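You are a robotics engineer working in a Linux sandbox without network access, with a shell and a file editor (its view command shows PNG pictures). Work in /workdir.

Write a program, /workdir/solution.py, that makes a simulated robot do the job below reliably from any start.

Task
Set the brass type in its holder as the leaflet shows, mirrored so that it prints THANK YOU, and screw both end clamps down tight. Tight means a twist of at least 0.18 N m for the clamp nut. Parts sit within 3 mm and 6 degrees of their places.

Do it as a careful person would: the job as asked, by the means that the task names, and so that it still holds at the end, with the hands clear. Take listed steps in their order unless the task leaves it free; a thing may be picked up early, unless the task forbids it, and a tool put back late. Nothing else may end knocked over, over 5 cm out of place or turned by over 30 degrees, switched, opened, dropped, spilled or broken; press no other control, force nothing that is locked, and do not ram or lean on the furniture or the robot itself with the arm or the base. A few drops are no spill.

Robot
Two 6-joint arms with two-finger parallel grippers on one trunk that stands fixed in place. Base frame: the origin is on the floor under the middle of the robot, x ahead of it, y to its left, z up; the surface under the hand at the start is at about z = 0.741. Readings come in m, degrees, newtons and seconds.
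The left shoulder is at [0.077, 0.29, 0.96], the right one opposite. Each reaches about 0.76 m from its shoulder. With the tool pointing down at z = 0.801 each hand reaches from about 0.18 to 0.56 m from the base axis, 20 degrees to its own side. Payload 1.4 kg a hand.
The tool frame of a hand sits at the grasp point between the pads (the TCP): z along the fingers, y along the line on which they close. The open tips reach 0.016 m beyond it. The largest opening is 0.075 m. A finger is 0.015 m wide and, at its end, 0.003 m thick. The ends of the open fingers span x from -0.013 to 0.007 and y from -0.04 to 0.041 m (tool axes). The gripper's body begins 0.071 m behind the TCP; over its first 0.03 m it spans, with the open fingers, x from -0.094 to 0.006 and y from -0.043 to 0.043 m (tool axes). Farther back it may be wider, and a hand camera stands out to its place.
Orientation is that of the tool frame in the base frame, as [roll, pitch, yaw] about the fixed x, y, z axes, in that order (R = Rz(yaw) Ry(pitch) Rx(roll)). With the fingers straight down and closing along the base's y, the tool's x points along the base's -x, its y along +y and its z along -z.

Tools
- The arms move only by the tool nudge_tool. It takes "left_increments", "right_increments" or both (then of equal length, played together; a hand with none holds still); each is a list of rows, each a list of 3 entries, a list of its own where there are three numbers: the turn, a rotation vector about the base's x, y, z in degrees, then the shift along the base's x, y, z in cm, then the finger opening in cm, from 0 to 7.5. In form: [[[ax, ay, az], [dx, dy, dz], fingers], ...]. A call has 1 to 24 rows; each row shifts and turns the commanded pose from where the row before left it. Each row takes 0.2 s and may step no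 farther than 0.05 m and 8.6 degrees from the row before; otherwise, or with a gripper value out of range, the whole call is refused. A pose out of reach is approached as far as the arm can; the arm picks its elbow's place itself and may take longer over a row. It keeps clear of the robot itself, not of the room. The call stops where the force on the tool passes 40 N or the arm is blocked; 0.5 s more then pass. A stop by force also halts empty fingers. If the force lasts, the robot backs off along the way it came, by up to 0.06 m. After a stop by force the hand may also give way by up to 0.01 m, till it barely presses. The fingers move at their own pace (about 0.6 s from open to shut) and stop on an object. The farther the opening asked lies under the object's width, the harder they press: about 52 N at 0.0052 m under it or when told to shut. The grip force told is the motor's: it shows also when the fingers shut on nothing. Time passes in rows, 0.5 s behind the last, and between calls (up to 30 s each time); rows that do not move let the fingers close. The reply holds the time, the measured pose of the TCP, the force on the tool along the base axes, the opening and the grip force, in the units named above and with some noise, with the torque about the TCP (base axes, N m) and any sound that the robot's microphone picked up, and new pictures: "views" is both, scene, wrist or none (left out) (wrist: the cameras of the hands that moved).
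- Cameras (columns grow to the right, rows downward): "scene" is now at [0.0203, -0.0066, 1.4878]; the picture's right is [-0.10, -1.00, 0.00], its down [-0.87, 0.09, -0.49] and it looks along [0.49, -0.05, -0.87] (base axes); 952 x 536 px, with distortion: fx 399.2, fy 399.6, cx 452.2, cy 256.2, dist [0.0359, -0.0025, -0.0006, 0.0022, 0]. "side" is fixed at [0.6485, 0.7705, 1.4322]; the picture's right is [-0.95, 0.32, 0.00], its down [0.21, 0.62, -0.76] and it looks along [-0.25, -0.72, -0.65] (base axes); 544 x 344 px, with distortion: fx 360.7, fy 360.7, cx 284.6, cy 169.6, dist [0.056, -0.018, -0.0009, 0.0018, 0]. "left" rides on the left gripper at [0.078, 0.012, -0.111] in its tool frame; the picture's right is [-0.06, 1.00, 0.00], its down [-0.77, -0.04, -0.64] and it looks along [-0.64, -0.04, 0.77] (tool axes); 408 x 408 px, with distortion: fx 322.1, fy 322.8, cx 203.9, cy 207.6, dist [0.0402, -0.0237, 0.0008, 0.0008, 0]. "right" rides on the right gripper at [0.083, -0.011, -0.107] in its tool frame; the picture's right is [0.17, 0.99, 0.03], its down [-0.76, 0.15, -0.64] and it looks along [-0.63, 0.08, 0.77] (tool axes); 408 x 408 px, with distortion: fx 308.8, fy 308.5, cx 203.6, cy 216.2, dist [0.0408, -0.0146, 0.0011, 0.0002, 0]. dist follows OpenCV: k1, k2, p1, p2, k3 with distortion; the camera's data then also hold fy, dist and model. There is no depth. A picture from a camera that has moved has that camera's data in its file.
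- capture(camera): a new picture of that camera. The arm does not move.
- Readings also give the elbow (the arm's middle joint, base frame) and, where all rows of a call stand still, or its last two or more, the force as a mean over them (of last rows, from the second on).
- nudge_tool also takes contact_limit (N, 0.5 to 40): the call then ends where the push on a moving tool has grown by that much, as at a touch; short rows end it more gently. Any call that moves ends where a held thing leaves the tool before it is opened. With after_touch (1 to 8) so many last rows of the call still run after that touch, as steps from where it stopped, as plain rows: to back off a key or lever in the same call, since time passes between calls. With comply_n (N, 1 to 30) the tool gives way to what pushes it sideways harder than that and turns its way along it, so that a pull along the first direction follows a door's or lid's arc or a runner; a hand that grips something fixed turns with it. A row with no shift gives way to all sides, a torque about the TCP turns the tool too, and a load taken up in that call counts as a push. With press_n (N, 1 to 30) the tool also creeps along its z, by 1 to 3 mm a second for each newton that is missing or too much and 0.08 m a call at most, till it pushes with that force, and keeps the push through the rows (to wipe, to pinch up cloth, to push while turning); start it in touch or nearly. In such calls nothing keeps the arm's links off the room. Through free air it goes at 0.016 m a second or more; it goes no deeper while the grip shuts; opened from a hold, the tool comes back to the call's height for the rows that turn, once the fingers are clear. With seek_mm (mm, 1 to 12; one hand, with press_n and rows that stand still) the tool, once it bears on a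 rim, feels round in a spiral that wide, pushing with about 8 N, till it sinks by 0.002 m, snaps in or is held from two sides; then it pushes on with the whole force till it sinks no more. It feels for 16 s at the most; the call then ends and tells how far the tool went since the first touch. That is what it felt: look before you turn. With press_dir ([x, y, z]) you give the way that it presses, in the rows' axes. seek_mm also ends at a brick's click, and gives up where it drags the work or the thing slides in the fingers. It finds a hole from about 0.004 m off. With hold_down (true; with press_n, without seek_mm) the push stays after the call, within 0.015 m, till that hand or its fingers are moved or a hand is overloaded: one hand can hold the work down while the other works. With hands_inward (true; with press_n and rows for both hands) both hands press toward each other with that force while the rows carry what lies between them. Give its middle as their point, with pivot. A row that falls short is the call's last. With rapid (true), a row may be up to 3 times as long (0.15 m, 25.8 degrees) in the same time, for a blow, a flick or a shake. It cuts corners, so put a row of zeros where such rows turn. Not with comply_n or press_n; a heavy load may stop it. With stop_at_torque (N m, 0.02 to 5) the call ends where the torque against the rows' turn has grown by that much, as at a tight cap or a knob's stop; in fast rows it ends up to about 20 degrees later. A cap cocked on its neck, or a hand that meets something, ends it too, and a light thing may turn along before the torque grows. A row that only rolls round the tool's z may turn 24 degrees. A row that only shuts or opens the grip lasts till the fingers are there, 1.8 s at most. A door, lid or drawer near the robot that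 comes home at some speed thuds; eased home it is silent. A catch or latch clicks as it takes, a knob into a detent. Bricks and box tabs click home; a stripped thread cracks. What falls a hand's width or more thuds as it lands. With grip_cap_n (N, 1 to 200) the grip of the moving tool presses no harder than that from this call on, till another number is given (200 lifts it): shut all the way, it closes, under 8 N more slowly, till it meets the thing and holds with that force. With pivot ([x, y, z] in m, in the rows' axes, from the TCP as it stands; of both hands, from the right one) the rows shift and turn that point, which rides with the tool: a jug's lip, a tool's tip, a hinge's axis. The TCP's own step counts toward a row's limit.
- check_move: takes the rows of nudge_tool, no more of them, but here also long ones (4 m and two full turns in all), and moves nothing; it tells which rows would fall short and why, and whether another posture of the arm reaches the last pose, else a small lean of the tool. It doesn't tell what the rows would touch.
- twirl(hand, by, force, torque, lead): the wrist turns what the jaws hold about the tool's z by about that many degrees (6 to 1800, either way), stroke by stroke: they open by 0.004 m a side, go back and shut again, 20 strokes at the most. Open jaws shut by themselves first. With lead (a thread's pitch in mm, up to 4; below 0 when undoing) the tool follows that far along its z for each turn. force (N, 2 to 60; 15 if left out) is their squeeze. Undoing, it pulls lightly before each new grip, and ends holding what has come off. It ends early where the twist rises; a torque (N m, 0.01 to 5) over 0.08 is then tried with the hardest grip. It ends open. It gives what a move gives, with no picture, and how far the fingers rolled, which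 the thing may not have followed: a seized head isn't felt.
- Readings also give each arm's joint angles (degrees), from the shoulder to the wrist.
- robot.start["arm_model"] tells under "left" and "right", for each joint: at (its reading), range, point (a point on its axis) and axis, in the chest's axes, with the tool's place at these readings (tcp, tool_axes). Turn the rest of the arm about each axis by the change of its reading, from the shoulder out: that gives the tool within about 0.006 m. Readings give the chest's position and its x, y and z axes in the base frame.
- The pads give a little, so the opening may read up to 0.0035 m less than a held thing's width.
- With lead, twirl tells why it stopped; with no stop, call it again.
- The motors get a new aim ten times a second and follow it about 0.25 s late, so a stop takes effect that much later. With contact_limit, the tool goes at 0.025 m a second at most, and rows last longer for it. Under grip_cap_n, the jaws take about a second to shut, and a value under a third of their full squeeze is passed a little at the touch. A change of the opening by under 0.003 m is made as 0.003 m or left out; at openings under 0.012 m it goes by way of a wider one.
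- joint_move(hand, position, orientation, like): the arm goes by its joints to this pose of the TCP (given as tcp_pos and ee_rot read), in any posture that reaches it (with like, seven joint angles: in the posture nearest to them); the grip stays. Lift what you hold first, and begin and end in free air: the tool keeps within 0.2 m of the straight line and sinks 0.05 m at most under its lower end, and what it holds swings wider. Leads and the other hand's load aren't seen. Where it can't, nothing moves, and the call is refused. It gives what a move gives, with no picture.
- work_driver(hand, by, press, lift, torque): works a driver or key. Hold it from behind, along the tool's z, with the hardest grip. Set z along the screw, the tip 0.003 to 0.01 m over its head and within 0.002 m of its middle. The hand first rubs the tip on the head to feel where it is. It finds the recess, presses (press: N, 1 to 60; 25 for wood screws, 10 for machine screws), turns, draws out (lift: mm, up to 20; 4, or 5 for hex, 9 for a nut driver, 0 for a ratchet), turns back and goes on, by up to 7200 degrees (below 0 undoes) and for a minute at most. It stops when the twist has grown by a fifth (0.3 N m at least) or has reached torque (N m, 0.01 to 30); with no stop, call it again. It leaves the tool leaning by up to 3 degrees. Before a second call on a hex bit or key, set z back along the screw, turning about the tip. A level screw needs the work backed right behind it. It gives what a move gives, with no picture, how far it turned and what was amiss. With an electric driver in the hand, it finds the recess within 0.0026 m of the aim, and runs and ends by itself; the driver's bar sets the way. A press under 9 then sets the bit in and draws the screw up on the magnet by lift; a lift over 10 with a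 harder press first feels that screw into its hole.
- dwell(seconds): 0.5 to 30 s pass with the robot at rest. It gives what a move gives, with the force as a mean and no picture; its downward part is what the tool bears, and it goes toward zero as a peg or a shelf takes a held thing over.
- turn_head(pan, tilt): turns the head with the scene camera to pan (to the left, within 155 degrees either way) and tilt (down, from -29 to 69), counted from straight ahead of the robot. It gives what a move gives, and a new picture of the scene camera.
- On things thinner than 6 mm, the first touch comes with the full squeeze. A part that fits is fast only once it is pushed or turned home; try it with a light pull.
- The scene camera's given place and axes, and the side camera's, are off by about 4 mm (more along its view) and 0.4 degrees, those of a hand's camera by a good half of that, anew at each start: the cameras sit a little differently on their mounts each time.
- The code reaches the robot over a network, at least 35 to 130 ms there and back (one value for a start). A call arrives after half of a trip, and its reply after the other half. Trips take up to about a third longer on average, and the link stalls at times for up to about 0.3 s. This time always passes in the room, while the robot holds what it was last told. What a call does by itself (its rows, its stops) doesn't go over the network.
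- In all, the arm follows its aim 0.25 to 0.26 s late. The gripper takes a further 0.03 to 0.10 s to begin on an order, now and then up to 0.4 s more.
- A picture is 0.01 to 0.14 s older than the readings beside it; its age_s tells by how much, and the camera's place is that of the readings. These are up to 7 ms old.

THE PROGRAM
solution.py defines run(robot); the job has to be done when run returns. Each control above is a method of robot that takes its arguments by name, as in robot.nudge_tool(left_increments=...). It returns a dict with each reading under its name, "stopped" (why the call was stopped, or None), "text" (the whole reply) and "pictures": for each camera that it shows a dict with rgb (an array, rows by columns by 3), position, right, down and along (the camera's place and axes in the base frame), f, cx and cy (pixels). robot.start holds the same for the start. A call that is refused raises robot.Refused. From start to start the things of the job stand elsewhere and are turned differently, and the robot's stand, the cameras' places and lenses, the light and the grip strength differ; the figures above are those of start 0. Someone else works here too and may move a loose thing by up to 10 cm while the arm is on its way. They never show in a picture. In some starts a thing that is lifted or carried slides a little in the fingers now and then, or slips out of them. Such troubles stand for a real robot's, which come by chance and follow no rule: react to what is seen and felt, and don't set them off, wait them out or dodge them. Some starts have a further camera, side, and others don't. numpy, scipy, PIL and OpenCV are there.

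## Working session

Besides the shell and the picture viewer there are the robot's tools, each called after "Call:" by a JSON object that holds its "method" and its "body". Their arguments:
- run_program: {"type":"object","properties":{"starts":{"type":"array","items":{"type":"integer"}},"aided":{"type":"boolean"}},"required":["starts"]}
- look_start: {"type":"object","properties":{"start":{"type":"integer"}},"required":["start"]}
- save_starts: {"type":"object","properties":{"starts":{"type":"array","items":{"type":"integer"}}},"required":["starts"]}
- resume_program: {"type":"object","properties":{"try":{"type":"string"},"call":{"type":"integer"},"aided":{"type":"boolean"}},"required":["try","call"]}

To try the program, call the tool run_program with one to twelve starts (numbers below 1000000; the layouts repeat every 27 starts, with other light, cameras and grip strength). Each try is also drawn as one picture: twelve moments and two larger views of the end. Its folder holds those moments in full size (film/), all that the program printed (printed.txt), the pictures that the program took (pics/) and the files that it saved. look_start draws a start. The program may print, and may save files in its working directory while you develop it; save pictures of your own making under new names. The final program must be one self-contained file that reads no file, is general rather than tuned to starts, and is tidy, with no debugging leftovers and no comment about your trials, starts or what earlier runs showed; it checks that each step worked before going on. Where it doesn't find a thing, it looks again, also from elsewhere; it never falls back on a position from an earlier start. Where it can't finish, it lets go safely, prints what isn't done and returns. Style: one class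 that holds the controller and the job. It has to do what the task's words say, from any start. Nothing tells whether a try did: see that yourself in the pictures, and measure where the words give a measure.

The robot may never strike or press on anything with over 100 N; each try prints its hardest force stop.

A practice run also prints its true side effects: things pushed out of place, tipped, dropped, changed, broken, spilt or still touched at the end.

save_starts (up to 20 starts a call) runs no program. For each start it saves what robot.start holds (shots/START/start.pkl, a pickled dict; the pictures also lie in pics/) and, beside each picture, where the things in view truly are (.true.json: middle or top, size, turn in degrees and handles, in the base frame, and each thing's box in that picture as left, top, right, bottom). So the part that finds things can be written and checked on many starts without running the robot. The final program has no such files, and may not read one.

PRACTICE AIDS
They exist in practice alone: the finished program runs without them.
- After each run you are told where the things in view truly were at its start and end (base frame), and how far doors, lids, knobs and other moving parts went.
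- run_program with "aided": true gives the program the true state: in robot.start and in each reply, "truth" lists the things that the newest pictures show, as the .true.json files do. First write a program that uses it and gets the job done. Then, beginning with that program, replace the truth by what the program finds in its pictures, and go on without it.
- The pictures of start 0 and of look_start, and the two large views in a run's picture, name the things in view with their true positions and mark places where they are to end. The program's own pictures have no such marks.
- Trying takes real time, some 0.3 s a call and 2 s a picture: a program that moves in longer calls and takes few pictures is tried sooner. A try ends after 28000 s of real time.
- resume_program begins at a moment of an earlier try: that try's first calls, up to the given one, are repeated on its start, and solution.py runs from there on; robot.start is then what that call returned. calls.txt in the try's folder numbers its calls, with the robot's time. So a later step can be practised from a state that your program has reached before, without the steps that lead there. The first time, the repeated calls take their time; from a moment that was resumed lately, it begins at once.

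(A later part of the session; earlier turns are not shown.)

```bash
cd /workdir; wc -l src/*; cat src/50_settings.py src/60_control.py src/62_move.py
```

```text
  124 src/10_geometry.py
  133 src/20_shapes.py
   92 src/25_grasp.py
  237 src/30_vision.py
   91 src/35_bench.py
  179 src/40_arm.py
   39 src/50_settings.py
   85 src/60_control.py
  138 src/62_move.py
  207 src/64_look.py
   76 src/66_plan.py
  255 src/68_job.py
    4 src/90_run.py
 1660 total


# ---------------------------------------------------------------- settings

FULL_OPENING = 75 * MM
TRAVEL_HEIGHT = 85 * MM
# How far each joint's command must lead it while it turns up and while it turns down.
FRICTION_LAG = np.array([[0.44, 0.55, 0.2, 0.25, 0.35, 0.3], [-0.44, -0.9, -0.3, -0.2, -0.4, -0.3]]) * DEG
MOUNT_SPREAD = np.diag([2 * MM, 2 * MM, 3 * MM, 0.12 * DEG, 0.12 * DEG, 0.12 * DEG]) ** 2
HEAD_DIRECTIONS = ((0, 58), (18, 52), (-18, 52), (0, 68))
THREAD_LENGTH, THREAD_LEAD = 5.5 * MM, 1 * MM / (2 * np.pi)
SNUG_TORQUE = 0.16
# A nut is tight once so many small turns in a row have each taken more than this twist.
TIGHT = ((2, 0.33), (7, 0.22))
STOCK = (*ROW, "clamp", "clamp", "nut", "nut")
STAGES = ((0.33, 0), (0.39, 0.2), (0.39, -0.2))
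# How far a part may shift and turn in the fingers unnoticed, in the tool's axes.
GRIP_SIGMA = np.array([1.2 * MM, 0.15 * MM, 1.2 * MM, 0.4 * DEG, 3 * DEG, 0.4 * DEG])


def leaflet():
    """The steps in their order.

    Each names the part, its seat on the holder, the height of the rim that it must pass, how far to the left
    it keeps while it passes its neighbour's top, and how far to the right it is then eased.
    """
    def step(name, seat, rim, way_in=0.0, snug=0.0):
        return Record(name=name, seat=seat, rim=rim, way_in=way_in, snug=snug, part=None, turned=0.0, done=False)

    def fastening(side, way_in):
        seat, rim = upright((side * STUD_PLACE, 0, BEVEL), 0 if side > 0 else np.pi), STUD_HEIGHT - BEVEL
        return [step("clamp", seat, rim, way_in), step("nut", shifted(seat, CLAMP_HEIGHT * EZ), THREAD_LENGTH)]

    steps, edge = fastening(1, 0), STUD_PLACE - CLAMP_NOSE
    gap = (2 * edge - sum(TYPE_WIDTH.values())) / (len(ROW) + 1)
    for name in ROW:
        edge -= TYPE_WIDTH[name] + gap
        steps.append(step(name, pose((edge + TYPE_WIDTH[name] / 2, 0, BEVEL)), RAIL_HEIGHT - BEVEL, 3.5 * MM, 0.8 * MM))
    return steps + fastening(-1, 2 * MM)


# ---------------------------------------------------------------- the controller and the job

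class Setback(Exception):
    """A step that did not work."""


class Typesetter:
    """Moves both arms, keeps the estimate of the bench up to date and does the job step by step."""

    def __init__(self, robot):
        self.robot = robot
        self.belief = Record(mean=np.zeros(0), spread=np.zeros((0, 0)))
        self.arms = [self.make_arm(hand, side) for hand, side in (("left", 1), ("right", -1))]
        self.bench_slot = add_unknowns(self.belief, [0.741], [10 * MM])
        self.head_slots = add_unknowns(self.belief, np.zeros(6), np.r_[3 * MM, 3 * MM, 5 * MM, np.full(3, 0.3 * DEG)])
        self.holder_slots = add_unknowns(self.belief, np.zeros(3), np.ones(3))
        self.parts, self.room, self.steps = [], None, leaflet()
        self.take_readings(robot.start)

    def make_arm(self, hand, side):
        start = self.robot.start
        chain = make_chain(start["arm_model"][hand], pose(start["chest position"], np.transpose(start["chest axes"])))
        arm = Record(hand=hand, side=side, chain=chain, slots=add_unknowns(self.belief, 0 * ARM_SIGMA, ARM_SIGMA),
                     joints=chain.zero, command=chain.zero, lag=FRICTION_LAG.copy(), opening=FULL_OPENING, passed=[],
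                     mount=None, mount_spread=MOUNT_SPREAD, parked=False, adrift=True, held=None, grip=None, look=None)
        for swing, reach in ((-40, 0.42), (0, 0.35)):
            joints = solve_joints(chain, polar_pose(chain, (side * swing * DEG, reach, 0.8, 0, 0)))
            assimilate(self.belief, lambda mean: true_pose(chain, mean[arm.slots], joints), arm.slots,
                       forward(chain, joints), np.diag([1, 1, 1, 0, 0, 0]) / (7 * MM) ** 2)
        return arm

    # ------------------------------------------------------------ readings and estimates

    def call(self, control, **arguments):
        reply = getattr(self.robot, control)(**arguments)
        self.take_readings(reply)
        return reply

    def take_readings(self, reply):
        for arm in self.arms:
            if arm.hand + "_tcp_pos" not in reply:
                continue
            arm.reading = pose(reply[arm.hand + "_tcp_pos"],
                               Rotation.from_euler("xyz", reply[arm.hand + "_ee_rot"], degrees=True).as_matrix())
            coarse = np.array(reply[arm.hand + "_joint angles"])[MOVING_JOINTS] * DEG
            motors = solve_joints(arm.chain, arm.reading)
            if motors is None or np.abs(motors - coarse).max() > 0.4 * DEG:
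                motors = coarse
            joints = arm.joints
            for passed in (motors,) if reply.get("stopped") else (*arm.passed, motors):
                joints = np.clip(joints, passed - BACKLASH, passed + BACKLASH)
            moved = (np.abs(joints - arm.joints) - 0.15 * DEG).clip(0)
            fade_unknowns(self.belief, arm.slots[PLAY], np.exp(-moved / (4 * DEG) - moved.sum() / (60 * DEG)), PLAY_SIZE)
            arm.joints, arm.motors, arm.passed, arm.width = joints, motors, [], reply[arm.hand + "_width"]
            if reply.get("stopped"):
                arm.command, arm.adrift = motors, True
            arm.force, arm.torque = np.array(reply[arm.hand + "_force"]), np.array(reply[arm.hand + "_wrist_torque"])

    def tool(self, arm, mean=None):
        return true_pose(arm.chain, (self.belief.mean if mean is None else mean)[arm.slots], arm.joints)

    def joints_for(self, arm, tool):
        return readings_for(arm.chain, self.belief.mean[arm.slots], tool)

    def bench(self, mean=None):
        return (self.belief.mean if mean is None else mean)[self.bench_slot[0]]

    def standing(self, slots, level, mean=None):
        x, y, yaw = (self.belief.mean if mean is None else mean)[slots]
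        return upright((x, y, self.bench(mean) + level), yaw)

    def holder(self, mean=None):
        return self.standing(self.holder_slots, PLATE_THICKNESS, mean)

    def place_of(self, part, mean=None):
        return self.standing(part.slots, part.level, mean)

    def lying(self):
        return [part for part in self.parts if all(part is not arm.held for arm in self.arms)]

    def obstacles(self, but=None):
        return np.vstack([ground_plan("holder", self.holder())]
                         + [ground_plan(part.name, self.place_of(part)) for part in self.lying() if part is not but])

    # ------------------------------------------------------------ moving

    def anchor(self, arm, joints):
        """Commands the pose outright, so that the rows that follow start from a known one."""
        tool = forward(arm.chain, joints)
        arm.command, arm.adrift = joints, False
        self.call("joint_move", hand=arm.hand, position=tool[:3, 3].tolist(),
                  orientation=Rotation.from_matrix(tool[:3, :3]).as_euler("xyz", degrees=True).tolist())

    def drive(self, arm, commands, opening=None, passed=(), **stop):
        """Sends one row for each of the joint commands; False if a stop on torque, when asked for, ended them."""
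        arm.opening, arm.parked = arm.opening if opening is None else min(opening, FULL_OPENING), False
        for first in range(0, len(commands), 24):
            batch, arm.passed = commands[first:first + 24], passed if first + 24 >= len(commands) else ()
            tools = [forward(arm.chain, joints) for joints in (arm.command, *batch)]
            steps = [mismatch(*pair) for pair in zip(tools, tools[1:])]
            rows = [[(step[3:] / DEG).tolist(), (100 * step[:3]).tolist(), 100 * arm.opening] for step in steps]
            arm.command = batch[-1]
            reply = self.call("nudge_tool", **{arm.hand + "_increments": rows}, **stop)
            if reply["stopped"]:
                self.say("STOPPED", reply["stopped"])
                if stop and "torque" in reply["stopped"]:
                    return False
                raise Setback(reply["stopped"])
            if "out of reach" in reply["text"]:
                self.anchor(arm, arm.command)
        return True

    def set_fingers(self, arm, opening):
        self.drive(arm, [arm.command] * 2, opening)

    def follow(self, arm, tools, pace=1.0, opening=None, **stop):
        """Leads the tool through the poses, asking as much more of each joint as friction holds it back."""
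        path = [self.joints_for(arm, tool) for tool in tools]
        if min(freedom(arm.chain, joints) for joints in path) < 0:
            raise Setback(f"a pose is beyond the {arm.hand} arm's reach")
        commands, strain, reached, run = [], arm.command - arm.joints, arm.joints, np.zeros(6)
        for joints in eased(arm.chain, [arm.joints, *path], pace):
            step = np.where(np.abs(joints - reached) > 0.12 * DEG, joints - reached, 0)
            strain = np.select([step > 0, step < 0], arm.lag, strain)
            reached, run = reached + step, np.where(step * run < 0, step, run + step)
            commands.append(joints + strain)
        finished = self.drive(arm, commands + commands[-1:], opening, path[:-1], **stop)
        if not stop:
            surprise = (arm.command - arm.joints - arm.lag).clip(-0.4 * DEG, 0.4 * DEG)
            arm.lag += 0.25 * np.array([run > 3 * DEG, run < -3 * DEG]) * surprise
        return finished

    def glide(self, arm, tool, pace=0.3, opening=None):
        """Moves the tool straight to the pose."""
        start = self.tool(arm)
        step = mismatch(start, tool)
        count = 1 + int(max(np.linalg.norm(step[:3]) / (10 * MM), np.linalg.norm(step[3:]) / (5 * DEG)))
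        self.follow(arm, [shifted(turned(start, share * step[3:], start[:3, 3]), share * step[:3])
                          for share in np.arange(1, count + 1) / count], pace, opening)

    def lower(self, arm, tool, point=TIP * EZ):
        """Lets the tool down by small steps, steering a point of it with the wrist, till it is at the pose or borne."""
        outward = rotation(polar_of(arm.chain, tool)[0] * EZ)
        way, heights = np.sign(arm.command - arm.joints - arm.lag.mean(0))[4], []
        while len(heights) < 5 or heights[-5] - heights[-1] > 1.2 * MM:
            radial, sideways, rise = (apply(tool, point) - apply(self.tool(arm), point)) @ outward
            self.say("     lower", -np.array([radial, sideways, rise]) * 1e3, (arm.command - arm.joints) / DEG)
            in_line = np.hypot(radial, sideways) < 1.4 * MM + max(-rise, 0) / 2
            if in_line and rise > -0.8 * MM:
                return
            slopes, command = outward.T @ slopes_at(arm.chain, arm.joints, point)[:3], arm.command.copy()
            if abs(sideways) > 0.3 * MM:
                change = np.clip(0.7 * sideways / slopes[1, 4], -0.4 * DEG, 0.4 * DEG)
                command[4] += change + (np.sign(change) - way) * 0.15 * DEG
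                way = np.sign(change)
            push = 0.55 * radial
            if abs(radial) > 1 * MM:
                command[3] += np.sign(radial) * np.clip(0.4 * abs(radial), 0.7 * MM, 1.6 * MM) / slopes[0, 3]
                push = 0
            command = solve_joints(arm.chain, shifted(forward(arm.chain, command), outward @ [push, 0, -1.4 * MM * in_line]))
            if freedom(arm.chain, command) < 0:
                return
            self.drive(arm, [command] * 2)
            heights.append(apply(self.tool(arm), point)[2])

    def headroom(self, arm, tool, joints):
        """The hand's distance from the robot's own stand and from the cards, which lean back as they rise."""
        wrist = true_pose(arm.chain, self.belief.mean[arm.slots], np.r_[joints[:4], 90 * DEG, 0])
        points = np.vstack([apply(tool, hand_skin(arm.mount, 35 * MM)), apply(wrist, WRIST_SKIN)])
        shadows = points - 0.2 * (points[:, 2:] - self.bench()) * EX
        return min(self.room[map_cells(shadows)].min(), points[:, 0].min() - 0.18)

    def route(self, arm, start, end):
        """Poses on an arc about the arm's stand, drawn in or out as far as it takes to pass the cards and the robot."""
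        first, last = polar_of(arm.chain, start), polar_of(arm.chain, end)
        shares = np.linspace(0, 1, 3 + int(np.abs((last - first) / [4 * DEG, 0.02, 0.02, 10 * DEG, 6 * DEG]).max()))[1:-1]
        best, widest = None, -1
        for inward in (0, 0.03, -0.03, 0.06, -0.06, 0.1, -0.1, 0.15, -0.15):
            polars = first + shares[:, None] * (last - first)
            polars[:, 1] -= inward * np.sqrt(np.sin(np.pi * shares))
            tools = [polar_pose(arm.chain, polar) for polar in polars]
            path = [self.joints_for(arm, tool) for tool in tools]
            if min(freedom(arm.chain, joints) for joints in path) < 0:
                continue
            room = min(self.headroom(arm, tool, joints) for tool, joints in zip(tools, path))
            if room > widest + 3 * MM:
                best, widest = tools, room
            if widest > 20 * MM:
                break
        if widest <= 0:
            raise Setback(f"there is no free way for the {arm.hand} arm")
        return best + [end]

    def raised(self, tool):
        return shifted(tool, max(self.bench() + TRAVEL_HEIGHT - tool[2, 3], 0) * EZ)

    def travel(self, arm, tool, opening=None):
        """Moves the tool up, across and down to the pose."""
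        start, end = self.raised(self.tool(arm)), self.raised(tool)
        if start[2, 3] > self.tool(arm)[2, 3] + 15 * MM:
            self.glide(arm, start)
        if arm.adrift:
            self.anchor(arm, arm.command)
        self.follow(arm, self.route(arm, start, end), 0.7 if arm.held else 1.0, opening)
        if end[2, 3] > tool[2, 3]:
            self.glide(arm, tool)

    def park(self, arm):
        if arm.parked:
            return
        tool = pose((0.3, 0.47 * arm.side, 1.0), tool_axes(30 * DEG * arm.side, 0))
        if self.tool(arm)[2, 3] < tool[2, 3] - 0.06:
            self.travel(arm, tool)
        self.anchor(arm, solve_joints(arm.chain, tool))
        arm.parked = True

    def use(self, arm):
        """Clears the bench for this arm."""
        for other in self.arms:
            if other is not arm:
                self.park(other)
```

```bash
cd /workdir; cat src/64_look.py src/66_plan.py
```

```text
    # ------------------------------------------------------------ looking

    def look(self, arm):
        """A new picture of the hand's camera; while the fingers are empty they tell where the camera sits."""
        view = make_view(self.call("capture", camera=arm.hand)["pictures"][arm.hand])
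        if arm.mount is None:
            arm.mount = inverse(view.pose) @ arm.reading
        if arm.held is None and np.trace(arm.mount_spread[:3, :3]) > (0.2 * MM) ** 2:
            fit = fit_shape(view, finger_shape(arm.width), arm.mount, arm.mount_spread)
            self.say("    mount", round(fit.share, 2), between(arm.mount, fit.pose) * U6)
            if fit.share > 0.6:
                arm.mount = fit.pose
                arm.mount_spread = np.linalg.inv(np.linalg.inv(arm.mount_spread) + blunted(fit, 0.2 * MM, 0.5 * DEG))
        view.blockers = hand_solids(arm.mount, arm.width)
        view.slots, view.camera = arm.slots, lambda mean: self.tool(arm, mean) @ inverse(arm.mount)
        return view

    def look_with_head(self, pan, tilt):
        for arm in self.arms:
            self.park(arm)
        view = make_view(self.call("turn_head", pan=pan, tilt=tilt)["pictures"]["scene"])
        view.slots, view.camera = self.head_slots, lambda mean: view.pose @ screw(mean[self.head_slots])
        return view

    def sight(self, view, slots, place):
        """How a thing's pose in the camera's frame follows from the unknowns, and which of them matter."""
        return lambda mean: inverse(view.camera(mean)) @ place(mean), np.r_[view.slots, self.bench_slot, slots]

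    def screens(self, view, but=None):
        """The solids of the parts, in the camera's frame."""
        places = [(part, self.place_of(part)) for part in self.lying() if part.name]
        places += [(arm.held, self.tool(arm) @ arm.grip) for arm in self.arms if arm.held]
        local = inverse(view.camera(self.belief.mean))
        return [(local @ place, SHAPES[part.name].solids[0]) for part, place in places if part is not but]

    def see_holder(self, view):
        predict, slots = self.sight(view, self.holder_slots, self.holder)
        (guess, spread), screens = foresee(self.belief, predict, slots), self.screens(view)
        if in_sight(view, apply(guess, HOLDER.edges[:, :3]), screens).sum() < 40:
            return False
        fit = fit_holder(view, guess, spread, screens)
        self.note("holder", fit, guess, view)
        return fit.share > 0.6 and assimilate(self.belief, predict, slots, fit.pose, blunted(fit, 0.15 * MM, 0.15 * DEG))

    def accept(self, view, part, fit):
        predict, slots = self.sight(view, part.slots, lambda mean: self.place_of(part, mean))
        turn = np.array([2, 2, 1e4 if part.name == "nut" else 0.5]) * DEG
        return fit.share > 0.6 and assimilate(self.belief, predict, slots, fit.pose, blunted(fit, 0.2 * MM, turn, 0.008))

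    def shows(self, view, part):
        """Whether the part should show near and whole in the picture."""
        guess = inverse(view.camera(self.belief.mean)) @ self.place_of(part)
        top = apply(guess, SHAPES[part.name or "nut"].box[1::2])
        return guess[2, 3] < 0.26 and in_sight(view, top, self.screens(view, part), border=10).sum() >= 3

    def track(self, view, part):
        """Refines the place of a part that should be just where it was."""
        guess, spread = foresee(self.belief, *self.sight(view, part.slots, lambda mean: self.place_of(part, mean)))
        screens = self.screens(view, part)
        screens += [(inverse(view.camera(self.belief.mean)) @ self.holder(), planes) for planes in HOLDER.solids[1:]]
        fit = fit_shape(view, SHAPES[part.name], guess, spread + ROUGH / 4, screens)
        self.note("track " + part.name, fit, guess, view)
        return self.accept(view, part, fit)

    def recognise(self, view, part, names, radius):
        """Looks for one of the named parts near this one's place, and takes its name and pose from the picture."""
        camera = view.camera(self.belief.mean)
        middle = inverse(camera) @ pose(apply(self.place_of(part), (*PLANS[part.name][0][:2], 0)))
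        found = suggestions(view, middle, radius, names)
        fits = [(fit_shape(view, SHAPES[name], guess, ROUGH), score, name) for score, name, guess in found]
        self.say("   recognise", self.place_of(part)[:2, 3] * 1e3, [(n, round(s, 2), round(f.share, 2)) for f, s, n in fits])
        fits = [entry for entry in fits if entry[0].share > 0.62]
        if not fits:
            return False
        fit, _, name = max(fits, key=lambda entry: entry[0].share / 2 + entry[1])
        place = camera @ fit.pose
        if any(other.name and other is not part and np.linalg.norm((self.place_of(other) - place)[:3, 3]) < 10 * MM
               for other in self.lying()):
            return False
        part.name = name
        reset_unknowns(self.belief, part.slots, [*place[:2, 3], yaw_of(place)], [20 * MM, 20 * MM, 10 * DEG])
        self.note("recognise " + name, fit, fit.pose, view)
        return self.accept(view, part, fit)

    def see_grip(self, arm, view):
        """Checks how the held part sits in the fingers; only a clear change from its last look counts as a slide."""
        axes, outline = np.kron(np.eye(2), arm.grip[:3, :3]), SHAPES[arm.held.name]
        fit = fit_shape(view, outline, arm.look, axes.T @ np.diag(GRIP_SIGMA ** 2) @ axes)
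        self.note("grip", fit, arm.look, view)
        before, now = (project(view, apply(place, outline.box[1::2])) for place in (arm.look, fit.pose))
        if fit.share > 0.6 and np.linalg.norm(now - before, axis=1).mean() > 1:
            self.say("   SLID", between(arm.look, fit.pose) * U6)
            arm.grip, arm.look = arm.grip @ inverse(arm.look) @ fit.pose, fit.pose
        return fit.share > 0.6

    def learn_grip(self, arm, part):
        """Sees how a part that still stands on its ground sits in the closed fingers."""
        place, outline = self.place_of(part), SHAPES[part.name]
        arm.held, arm.grip = part, squeezed(part.name, inverse(self.tool(arm)) @ place)
        axes, view = np.kron(np.eye(2), arm.grip[:3, :3]), self.look(arm)
        fit = fit_shape(view, outline, arm.mount @ arm.grip, 4 * axes.T @ np.diag(GRIP_SIGMA ** 2) @ axes)
        self.note("grip", fit, arm.mount @ arm.grip, view)
        arm.look, top = fit.pose, outline.box[1, 2] * EZ
        arm.grip = shifted(arm.grip, apply(inverse(arm.mount) @ fit.pose, top) - apply(arm.grip, top))
        self.ground(arm, place[2, 3])
        return fit.share > 0.6

    def ground(self, arm, height):
        """Moves the held part's estimate along the line of sight, where pictures tell little, to a known height."""
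        place = self.tool(arm) @ arm.grip
        sight = apply(place, SHAPES[arm.held.name].box[1, 2] * EZ) - (self.tool(arm) @ inverse(arm.mount))[:3, 3]
        sight[2] = min(sight[2], -0.7 * np.linalg.norm(sight[:2]))
        arm.grip = inverse(self.tool(arm)) @ shifted(place, sight / sight[2] * (height - place[2, 3]))

    def vantages(self, arm, point):
        """Poses from which the hand's camera sees a point of the bench well, the best first."""
        bearing, reach = polar_of(arm.chain, pose(point))[:2]
        for heading in np.array([0, 45, -45]) * DEG:
            for back, lean in itertools.product((0, 0.03, 0.06, 0.1), np.array([0, 15, 28, 40]) * DEG):
                tool = polar_pose(arm.chain, (bearing, max(reach, 0.24) - back, self.bench() + TRAVEL_HEIGHT, heading, lean))
                joints = self.joints_for(arm, tool)
                if freedom(arm.chain, joints) > 6 * DEG and self.headroom(arm, tool, joints) > 15 * MM:
                    yield tool
                    break

    def inspect(self, part, names, looks=3):
        """Brings the nearer hand's camera over the part, from several sides if need be, till it is recognised."""
        point = self.place_of(part)[:3, 3]
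        arm = self.arms[int(point[1] < 0)]
        self.use(arm)
        for tool in itertools.islice(self.vantages(arm, point), looks):
            self.travel(arm, tool, 50 * MM)
            view = self.look(arm)
            self.see_holder(view)
            if self.recognise(view, part, names, 16 * MM):
                return True
        return False

    def chart(self, view):
        """Charts the cards from a picture of the head and gives the places of things that are not yet known."""
        camera = view.camera(self.belief.mean)
        bench, eye = bench_map(view, camera, self.bench() + PLATE_THICKNESS), camera[:3, 3]
        bodies = [apply(self.holder(), corners((-length, length), (-width, width), (-PLATE_THICKNESS, top)))
                  for _, _, length, width, _, top in PLANS["holder"][:2]]
        covered = np.max([silhouette(bench, eye, body) for body in bodies], 0)
        for part in self.lying():
            cells = silhouette(bench, eye, apply(self.place_of(part), SHAPES[part.name or "nut"].box))
            self.say("    fit odd", part.name, bench.odd[cells > 0].mean())
            if bench.odd[cells > 0].mean() < 0.15:
                self.forget(part)
            else:
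                covered |= cells
        big, tall = tall_things(bench, covered)
        if self.room is None:
            self.room = MAP_STEP * cv2.distanceTransform(1 - tall * (bench.points[..., 0] > 0.56), cv2.DIST_L2, 5)
        self.note_chart(bench, covered, big, tall)
        return loose_things(bench, covered, big)

    def find_holder(self):
        for direction in HEAD_DIRECTIONS:
            view = self.look_with_head(*direction)
            guess = guess_holder(bench_map(view, view.pose, self.bench() + PLATE_THICKNESS))
            if guess is not None:
                reset_unknowns(self.belief, self.holder_slots, [*guess[:2, 3], yaw_of(guess)], [8 * MM, 8 * MM, 3 * DEG])
                if self.see_holder(view):
                    self.chart(view)
                    return
        raise Setback("the holder was not found")

    def calibrate(self, arm):
        """Learns where the arm truly is by looking at the holder from several sides."""
        self.use(arm)
        self.look(arm)
        seen = 0
        for along, height, heading in ((0.06, 0.15, 0), (0.1, 0.12, 60), (0, 0.1, -50), (0.08, 0.09, -70), (0.1, 0.13, 20)):
            bearing, reach = polar_of(arm.chain, self.holder() @ pose(-arm.side * along * EX))[:2]
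            lean = np.interp(reach, (0.42, 0.52), (0, 22 * DEG))
            self.travel(arm, polar_pose(arm.chain, (bearing, min(reach, 0.5), self.bench() + height, arm.side * heading * DEG, lean)), 50 * MM)
            seen += self.see_holder(self.look(arm))
            if seen == 3:
                return
        raise Setback(f"the {arm.hand} hand's camera did not find the holder")

    def missing(self):
        names = [part.name for part in self.parts]
        return [name for name in dict.fromkeys(STOCK) if names.count(name) < STOCK.count(name)]

    def survey(self):
        """Finds the parts that are missing: the head shows where something lies, and a hand's camera what it is."""
        self.parts = [part for part in self.parts if part.name]
        for direction in HEAD_DIRECTIONS:
            places = self.chart(self.look_with_head(*direction))
            strangers = [Record(name=None, level=0.0, slots=add_unknowns(self.belief, [*place[:2], 0], [8 * MM, 8 * MM, 1]))
                         for place in sorted(places, key=lambda place: (place[1] > 0, abs(place[1])))]
            self.parts += strangers
            for part in strangers:
                known = [ground_plan(other.name, self.place_of(other)) for other in self.lying() if other.name]
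                if not self.missing() or any(gap_to(plan, self.place_of(part)[None, :3, 3]) < 4 * MM for plan in known):
                    self.forget(part)
                else:
                    self.inspect(part, set(STOCK), 2)
            if not self.missing() and not any(part.name for part in strangers):
                return

    def forget(self, part):
        self.parts = [other for other in self.parts if other is not part]

    # ------------------------------------------------------------ planning

    def effort(self, arm, tool, lean):
        """How awkward a pose of the tool is for the arm; endless if it cannot get there and up again."""
        joints = self.joints_for(arm, tool)
        spare = freedom(arm.chain, joints)
        if spare < 3 * DEG or freedom(arm.chain, self.joints_for(arm, self.raised(tool))) < 2 * DEG \
                or self.headroom(arm, tool, joints) < 6 * MM:
            return np.inf
        return (((lean - 15 * DEG) / (15 * DEG)) ** 2 + (max(60 * DEG - joints[2], 0) / (14 * DEG)) ** 2
                + (max(10 * DEG - spare, 0) / (4 * DEG)) ** 2)

    def efforts(self, part, place, headings, offsets, margin):
        """The effort of each grasp of a part in this place, by arm, heading, lean and offset."""
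        table = np.full((len(self.arms), len(HEADINGS), len(LEANS), len(offsets)), np.inf)
        plan, floor = self.obstacles(part), self.bench()
        plan = plan[np.linalg.norm(plan[:, :2] - place[:2, 3], axis=1) < 0.22 + plan[:, 2]]
        for (a, arm), h, (l, lean) in itertools.product(enumerate(self.arms), np.flatnonzero(headings), enumerate(LEANS)):
            hand = hand_skin(arm.mount, span(part.name, HEADINGS[h]), opening_for(part.name, HEADINGS[h]))
            for o, offset in enumerate(offsets):
                tool = place @ grasp_pose(part.name, HEADINGS[h], lean, offset)
                effort = self.effort(arm, tool, lean) if o == 0 or lean > 45 * DEG else effort
                if effort < np.inf:
                    points = apply(tool, hand)
                    room = min(gap_to(plan, points[points[:, 2] < floor + 50 * MM]), points[:, 2].min() - floor + 3 * MM)
                    if room > margin and points[:, 2].min() > floor + 2 * MM:
                        table[a, h, l, o] = effort + abs(offset) / (8 * MM) + 1.5 * np.exp((margin - room) / (1.5 * MM))
        return table

    def stages(self, part):
        """Free spots of the bench where a part can be put down to be taken anew."""
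        plan, spots = self.obstacles(part), corners(np.arange(0.28, 0.5, 0.02), np.arange(-0.4, 0.41, 0.02), (self.bench(),))
        spots = spots[[gap_to(plan, spot[None]) > (58 if part.name == "clamp" else 42) * MM for spot in spots]]
        return [spots[np.linalg.norm(spots[:, :2] - stage, axis=1).argmin()] for stage in STAGES] if len(spots) else []

    def plan(self, part, goal, at_once=True):
        """The part's next move: to the goal or, if no grasp suits both places, to a spot from which one does."""
        skew = np.abs([heading - squared(part.name, heading) for heading in HEADINGS])
        square = np.round([squared(part.name, heading) / HEADINGS[1] for heading in HEADINGS]).astype(int)
        narrow = np.array([span(part.name, heading) < 0.055 for heading in HEADINGS])
        across = (np.abs(np.sin(HEADINGS)) < 0.01) | (part.name == "nut")
        offsets = OFFSETS[:1] if part.name == "nut" else OFFSETS
        taking = 0.4 * self.efforts(part, self.place_of(part), narrow & (skew < 31 * DEG), offsets, 2.5 * MM)
        taking += (skew[:, None, None] / (12 * DEG)) ** 2
        setting = self.efforts(part, goal, across, offsets, 1.2 * MM)
        sweeps = clockwise_room(setting)
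        if part.name == "nut":
            setting += (150 * DEG / (sweeps + DEG)) ** 2
        alike = range(0, 24, 1 if part.name == "nut" else 12 if part.name in REVERSIBLE else 24)

        def option(table, place, turn, onward, final):
            total = taking + table[:, (square + turn) % 24]
            a, h, l, o = np.unravel_index(total.argmin(), total.shape)
            return Record(effort=total.min() + onward, arm=self.arms[a], heading=HEADINGS[h], lean=LEANS[l],
                          offset=OFFSETS[o], place=place @ upright(0, HEADINGS[turn]), turn=HEADINGS[turn], final=final,
                          sweep=sweeps[a, (square[h] + turn) % 24, l, o])

        options = [option(setting, goal, turn, 0, True) for turn in alike if at_once]
        if min((choice.effort for choice in options), default=np.inf) > setting.min() + 2.5:
            for spot in self.stages(part):
                table = 0.4 * self.efforts(part, pose(spot), narrow | True, OFFSETS[:1], 5 * MM)
                for turn in range(24):
                    onward = min((np.roll(table, twin - turn, 1) + setting).min() for twin in alike)
                    options.append(option(table, pose(spot), turn, 2.5 + min(onward, 50), False))
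        best = min(options, key=lambda choice: choice.effort, default=None)
        return best if best and best.effort < np.inf else None

    def plan_strokes(self, step):
        """The grasp of a nut on its stud from which it can be turned farthest in one stroke."""
        efforts = self.efforts(step.part, self.seat(step), HEADINGS >= 0, OFFSETS[:1], 1.5 * MM)
        sweeps = clockwise_room(np.where(efforts < 25, efforts, np.inf))
        if not sweeps.any():
            raise Setback("there is no room to turn the nut")
        a, h, l, o = np.unravel_index((sweeps - 0.3 * np.abs(LEANS - 15 * DEG)[:, None]).argmax(), sweeps.shape)
        return Record(arm=self.arms[a], heading=HEADINGS[h], lean=LEANS[l], sweep=sweeps[a, h, l, o])
```

```bash
cd /workdir; cat src/68_job.py src/90_run.py
```

```text
    # ------------------------------------------------------------ handling a part

    def pick(self, part, move):
        """Comes down on the part by steps, with a look at each, grips it and lifts it."""
        arm, grasp = move.arm, grasp_pose(part.name, move.heading, move.lean, move.offset)
        self.use(arm)
        self.travel(arm, shifted(self.place_of(part) @ grasp, 30 * MM * EZ), opening_for(part.name, move.heading))
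        if not self.track(self.look(arm), part):
            self.forget(part)
            raise Setback(f"the {part.name} is not where it was")
        self.glide(arm, shifted(self.place_of(part) @ grasp, 7 * MM * EZ), 0.2)
        self.track(self.look(arm), part)
        self.lower(arm, self.place_of(part) @ grasp)
        self.say("  grasp error", between(self.place_of(part) @ grasp, self.tool(arm)) * U6)
        self.set_fingers(arm, 0)
        self.say("  width", arm.width * 1e3, span(part.name, squared(part.name, move.heading)) * 1e3)
        if not -3 * MM < arm.width - span(part.name, squared(part.name, move.heading)) < 1 * MM:
            raise Setback(f"the {part.name} was not gripped")
        self.learn_grip(arm, part)
        self.say("  moved by closing", self.offset(arm, self.place_of(part)) * U6)
        self.glide(arm, self.raised(self.tool(arm)))

    def carried(self, arm, place):
        """The tool's pose that puts the held part in this place."""
        return place @ inverse(arm.grip)

    def offset(self, arm, place):
        """How far the held part is from this place, in the place's axes."""
        return between(place, self.tool(arm) @ arm.grip)

    def steer(self, arm, place):
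        self.lower(arm, self.carried(arm, place), arm.grip[:3, 3])

    def touch_down(self, arm, place):
        """Lowers the held part on to the place till something bears it; gives its offset from there."""
        self.steer(arm, shifted(place, -7 * MM * EZ))
        self.say("  touched down", self.offset(arm, place) * U6)
        return self.offset(arm, place)

    def ease(self, arm):
        """Takes the strain off the joints, so that the hand does not spring away when it opens."""
        self.drive(arm, [arm.joints + (arm.command - arm.joints).clip(*arm.lag[::-1])])

    def open_up(self, arm):
        self.ease(arm)
        arm.held = None
        self.set_fingers(arm, arm.width + 12 * MM)

    def let_go(self, arm, level):
        """Leaves the held part standing on this level above the bench; True if it is then seen there."""
        part, place = arm.held, self.tool(arm) @ arm.grip
        part.level = level
        reset_unknowns(self.belief, part.slots, [*place[:2, 3], yaw_of(place)], [1.5 * MM, 1.5 * MM, 3 * DEG])
        self.open_up(arm)
        self.glide(arm, shifted(self.tool(arm), 30 * MM * EZ), 0.2)
        view = self.look(arm)
        self.see_holder(view)
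        if self.track(view, part) or self.inspect(part, {part.name}):
            return True
        self.forget(part)
        return False

    def check_approach(self, arm):
        view = self.look(arm)
        self.see_grip(arm, view)
        self.see_holder(view)

    def put_down(self, arm, place):
        self.travel(arm, self.carried(arm, shifted(place, 25 * MM * EZ)))
        self.check_approach(arm)
        self.glide(arm, self.carried(arm, shifted(place, 2 * MM * EZ)), 0.15)
        self.touch_down(arm, place)
        self.let_go(arm, 0.0)

    def seat(self, step, back=0.0, height=0.0, turn=0.0):
        """A step's seat, or a place to its left and above it."""
        return self.holder() @ shifted(step.seat, (-back, 0, height)) @ upright(0, turn)

    def come_over(self, arm, step, turn):
        """Brings the held part from well above its seat past its neighbour's top and down to the rim."""
        above, near = (self.seat(step, step.way_in, height - step.seat[2, 3], turn) for height in (46 * MM, 30 * MM))
        self.travel(arm, self.carried(arm, above))
        self.check_approach(arm)
        self.glide(arm, self.carried(arm, near), 0.15)
        self.check_approach(arm)
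        self.say("  over", self.offset(arm, self.seat(step, turn=turn)) * U6)
        for height in (25 * MM, 19.5 * MM) if step.way_in else ():
            self.steer(arm, self.seat(step, step.way_in, height, turn))
        self.steer(arm, self.seat(step, step.snug, step.rim + 1.5 * MM, turn))

    def insert(self, step, move):
        """Sets the held type or clamp down in its seat, and tries anew whenever it lands on a rim or beside its place."""
        arm, part, inside = move.arm, move.arm.held, False
        for attempt in range(10):
            if inside:
                self.follow(arm, [self.carried(arm, self.seat(step, -step.snug, height, move.turn)) for height in (7 * MM, 5 * MM)], 0.1)
            else:
                self.come_over(arm, step, move.turn)
            inside = self.touch_down(arm, self.seat(step, -step.snug, 0, move.turn))[2] < 3 * MM
            if not inside:
                continue
            self.ease(arm)
            self.check_approach(arm)
            self.say("  eased", self.offset(arm, self.seat(step)) * U6)
            self.ground(arm, self.seat(step)[2, 3])
            self.say("  grounded", self.offset(arm, self.seat(step)) * U6)
            if step.name == "clamp" or abs(self.offset(arm, self.seat(step, -0.5 * MM))[0]) < (1.2 + 0.15 * attempt) * MM:
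                if self.let_go(arm, PLATE_THICKNESS + BEVEL) and self.sits(step, part):
                    step.part = part
                return
        raise Setback(f"the {step.name} did not go into its seat")

    def sits(self, step, part):
        error = between(self.seat(step), self.place_of(part))
        self.say("SITS", part.name, error * U6)
        turn = 0 if part.name == "nut" else wrap(error[5], np.pi if part.name in REVERSIBLE else 2 * np.pi)
        return np.linalg.norm(error[:3]) < 2.5 * MM and abs(turn) < 5 * DEG

    # ------------------------------------------------------------ the nuts

    def stroke(self, arm, step, tool, sweep):
        """Turns the gripped nut clockwise from this pose of the tool; True once it is tight."""
        def along(angle):
            return shifted(turned(tool, -angle * EZ, self.seat(step)[:3, 3]), -angle * THREAD_LEAD * EZ)

        def progress():
            return sweep / 2 - mismatch(along(sweep / 2), self.tool(arm))[5]

        for _ in range(10):
            angles = np.linspace(progress(), sweep, 30)[1:]
            if angles[0] > sweep - 5 * DEG or self.follow(arm, [along(a) for a in angles], 0.8, stop_at_torque=SNUG_TORQUE):
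                break
            twists = []
            for angle in np.arange(progress(), sweep, 3 * DEG)[1:]:
                self.drive(arm, [self.joints_for(arm, along(angle))] * 2)
                twists.append(arm.torque[2])
                self.say("   twist", (step.turned + angle) / DEG, (angle - progress()) / DEG, arm.torque * 100, arm.force)
                if any(len(twists) >= count and min(twists[-count:]) > least for count, least in TIGHT):
                    self.say("TIGHT", (step.turned + progress()) / DEG, np.array(twists) * 100)
                    return True
                if len(twists) > 1 and max(twists[-2:]) < 0.14:
                    break
        step.turned += progress()
        self.say("  stroke", step.turned / DEG, mismatch(along(sweep), self.tool(arm)) * U6, arm.torque[2], arm.width * 1e3)
        return False

    def start_nut(self, step, move):
        """Sets the held nut on its stud and turns it till a light pull shows that the thread has taken it."""
        arm, nut = move.arm, move.arm.held
        for _ in range(8):
            self.come_over(arm, step, move.turn)
            if np.linalg.norm(self.touch_down(arm, self.seat(step, 0, step.rim, move.turn))[:2]) > 1.5 * MM:
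                continue
            step.turned = 0.0
            self.stroke(arm, step, self.carried(arm, self.seat(step, 0, step.rim - 3 * MM, move.turn)), move.sweep)
            before = self.tool(arm)
            self.glide(arm, shifted(before, 9 * MM * EZ), 0.1)
            self.say("  pulled", mismatch(before, self.tool(arm)) * U6, arm.force)
            if self.tool(arm)[2, 3] < before[2, 3] + 4 * MM:
                step.part, nut.level = nut, PLATE_THICKNESS + step.seat[2, 3]
                reset_unknowns(self.belief, nut.slots, [*self.seat(step)[:2, 3], 0], [1 * MM, 1 * MM, 1])
                self.open_up(arm)
                return
        raise Setback("the thread did not take the nut")

    def tighten(self, step):
        """Screws the started nut down, stroke by stroke."""
        move = self.plan_strokes(step)
        arm, grasp = move.arm, grasp_pose("nut", move.heading, move.lean, 0)
        self.say("STROKES", arm.hand, move.heading / DEG, move.lean / DEG, move.sweep / DEG)

        def grasping(turn=0.0):
            return self.seat(step, 0, max(THREAD_LENGTH - step.turned * THREAD_LEAD, 0) + 0.5 * MM, turn) @ grasp

        self.use(arm)
        self.travel(arm, shifted(grasping(), 15 * MM * EZ), opening_for("nut", 0))
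        self.see_holder(self.look(arm))
        self.glide(arm, grasping(), 0.15)
        for count in range(int(1.5 * THREAD_LENGTH / THREAD_LEAD / move.sweep)):
            self.say("  regrip", mismatch(grasping(), self.tool(arm)) * U6)
            self.set_fingers(arm, 0)
            if not -3 * MM < arm.width - 2 * NUT_RADIUS < 1 * MM:
                raise Setback("the nut was not gripped")
            tight = self.stroke(arm, step, grasping(), move.sweep)
            self.open_up(arm)
            if tight:
                return
            if count % 3 == 1:
                self.see_holder(self.look(arm))
            self.follow(arm, [grasping(turn) for turn in np.linspace(-move.sweep, 0, 30)[1:]])
        raise Setback("the nut did not get tight")

    # ------------------------------------------------------------ the job

    def next_move(self, step):
        if step.name in self.missing():
            self.survey()
        choices = [(part, self.plan(part, self.seat(step))) for part in self.loose() if part.name == step.name]
        choices = [choice for choice in choices if choice[1]]
        if not choices:
            raise Setback(f"no grasp was found for the {step.name}")
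        return min(choices, key=lambda choice: choice[1].effort)

    def loose(self):
        return [part for part in self.lying() if part.name and all(part is not step.part for step in self.steps)]

    def free_hands(self):
        """Puts down what a hand still holds and opens its fingers."""
        for arm in self.arms:
            if arm.held and arm.width > 8 * MM:
                place = self.tool(arm) @ arm.grip
                spot = min(self.stages(arm.held), key=lambda spot: np.linalg.norm(spot - place[:3, 3]))
                self.put_down(arm, upright(spot, yaw_of(place)))
            elif arm.opening == 0:
                self.forget(arm.held)
                self.open_up(arm)

    def complete(self, step):
        """Does one step of the leaflet, beginning anew after each setback."""
        for _ in range(8):
            self.checkpoint("step " + step.name)
            try:
                self.free_hands()
                if step.part is None:
                    part, move = self.next_move(step)
                    self.say("MOVE", part.name, move.arm.hand, move.heading / DEG, move.lean / DEG, move.offset * 1e3, move.final, move.effort)
                    self.pick(part, move)
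                    if not move.final:
                        self.put_down(move.arm, move.place)
                    else:
                        (self.start_nut if step.name == "nut" else self.insert)(step, move)
                if step.part and step.name == "nut":
                    self.tighten(step)
                if step.part:
                    return True
            except (Setback, self.robot.Refused) as setback:
                self.say("SETBACK", setback)
                print(f"{step.name}: {setback}")
        return False

    def prepare(self):
        self.find_holder()
        for arm in self.arms:
            self.calibrate(arm)
        self.survey()

    def work(self):
        self.prepare()
        for step in self.steps:
            step.done = step.done or self.complete(step)
            if not step.done:
                break
        for arm in self.arms:
            self.park(arm)


def run(robot):
    Typesetter(robot).work()
```

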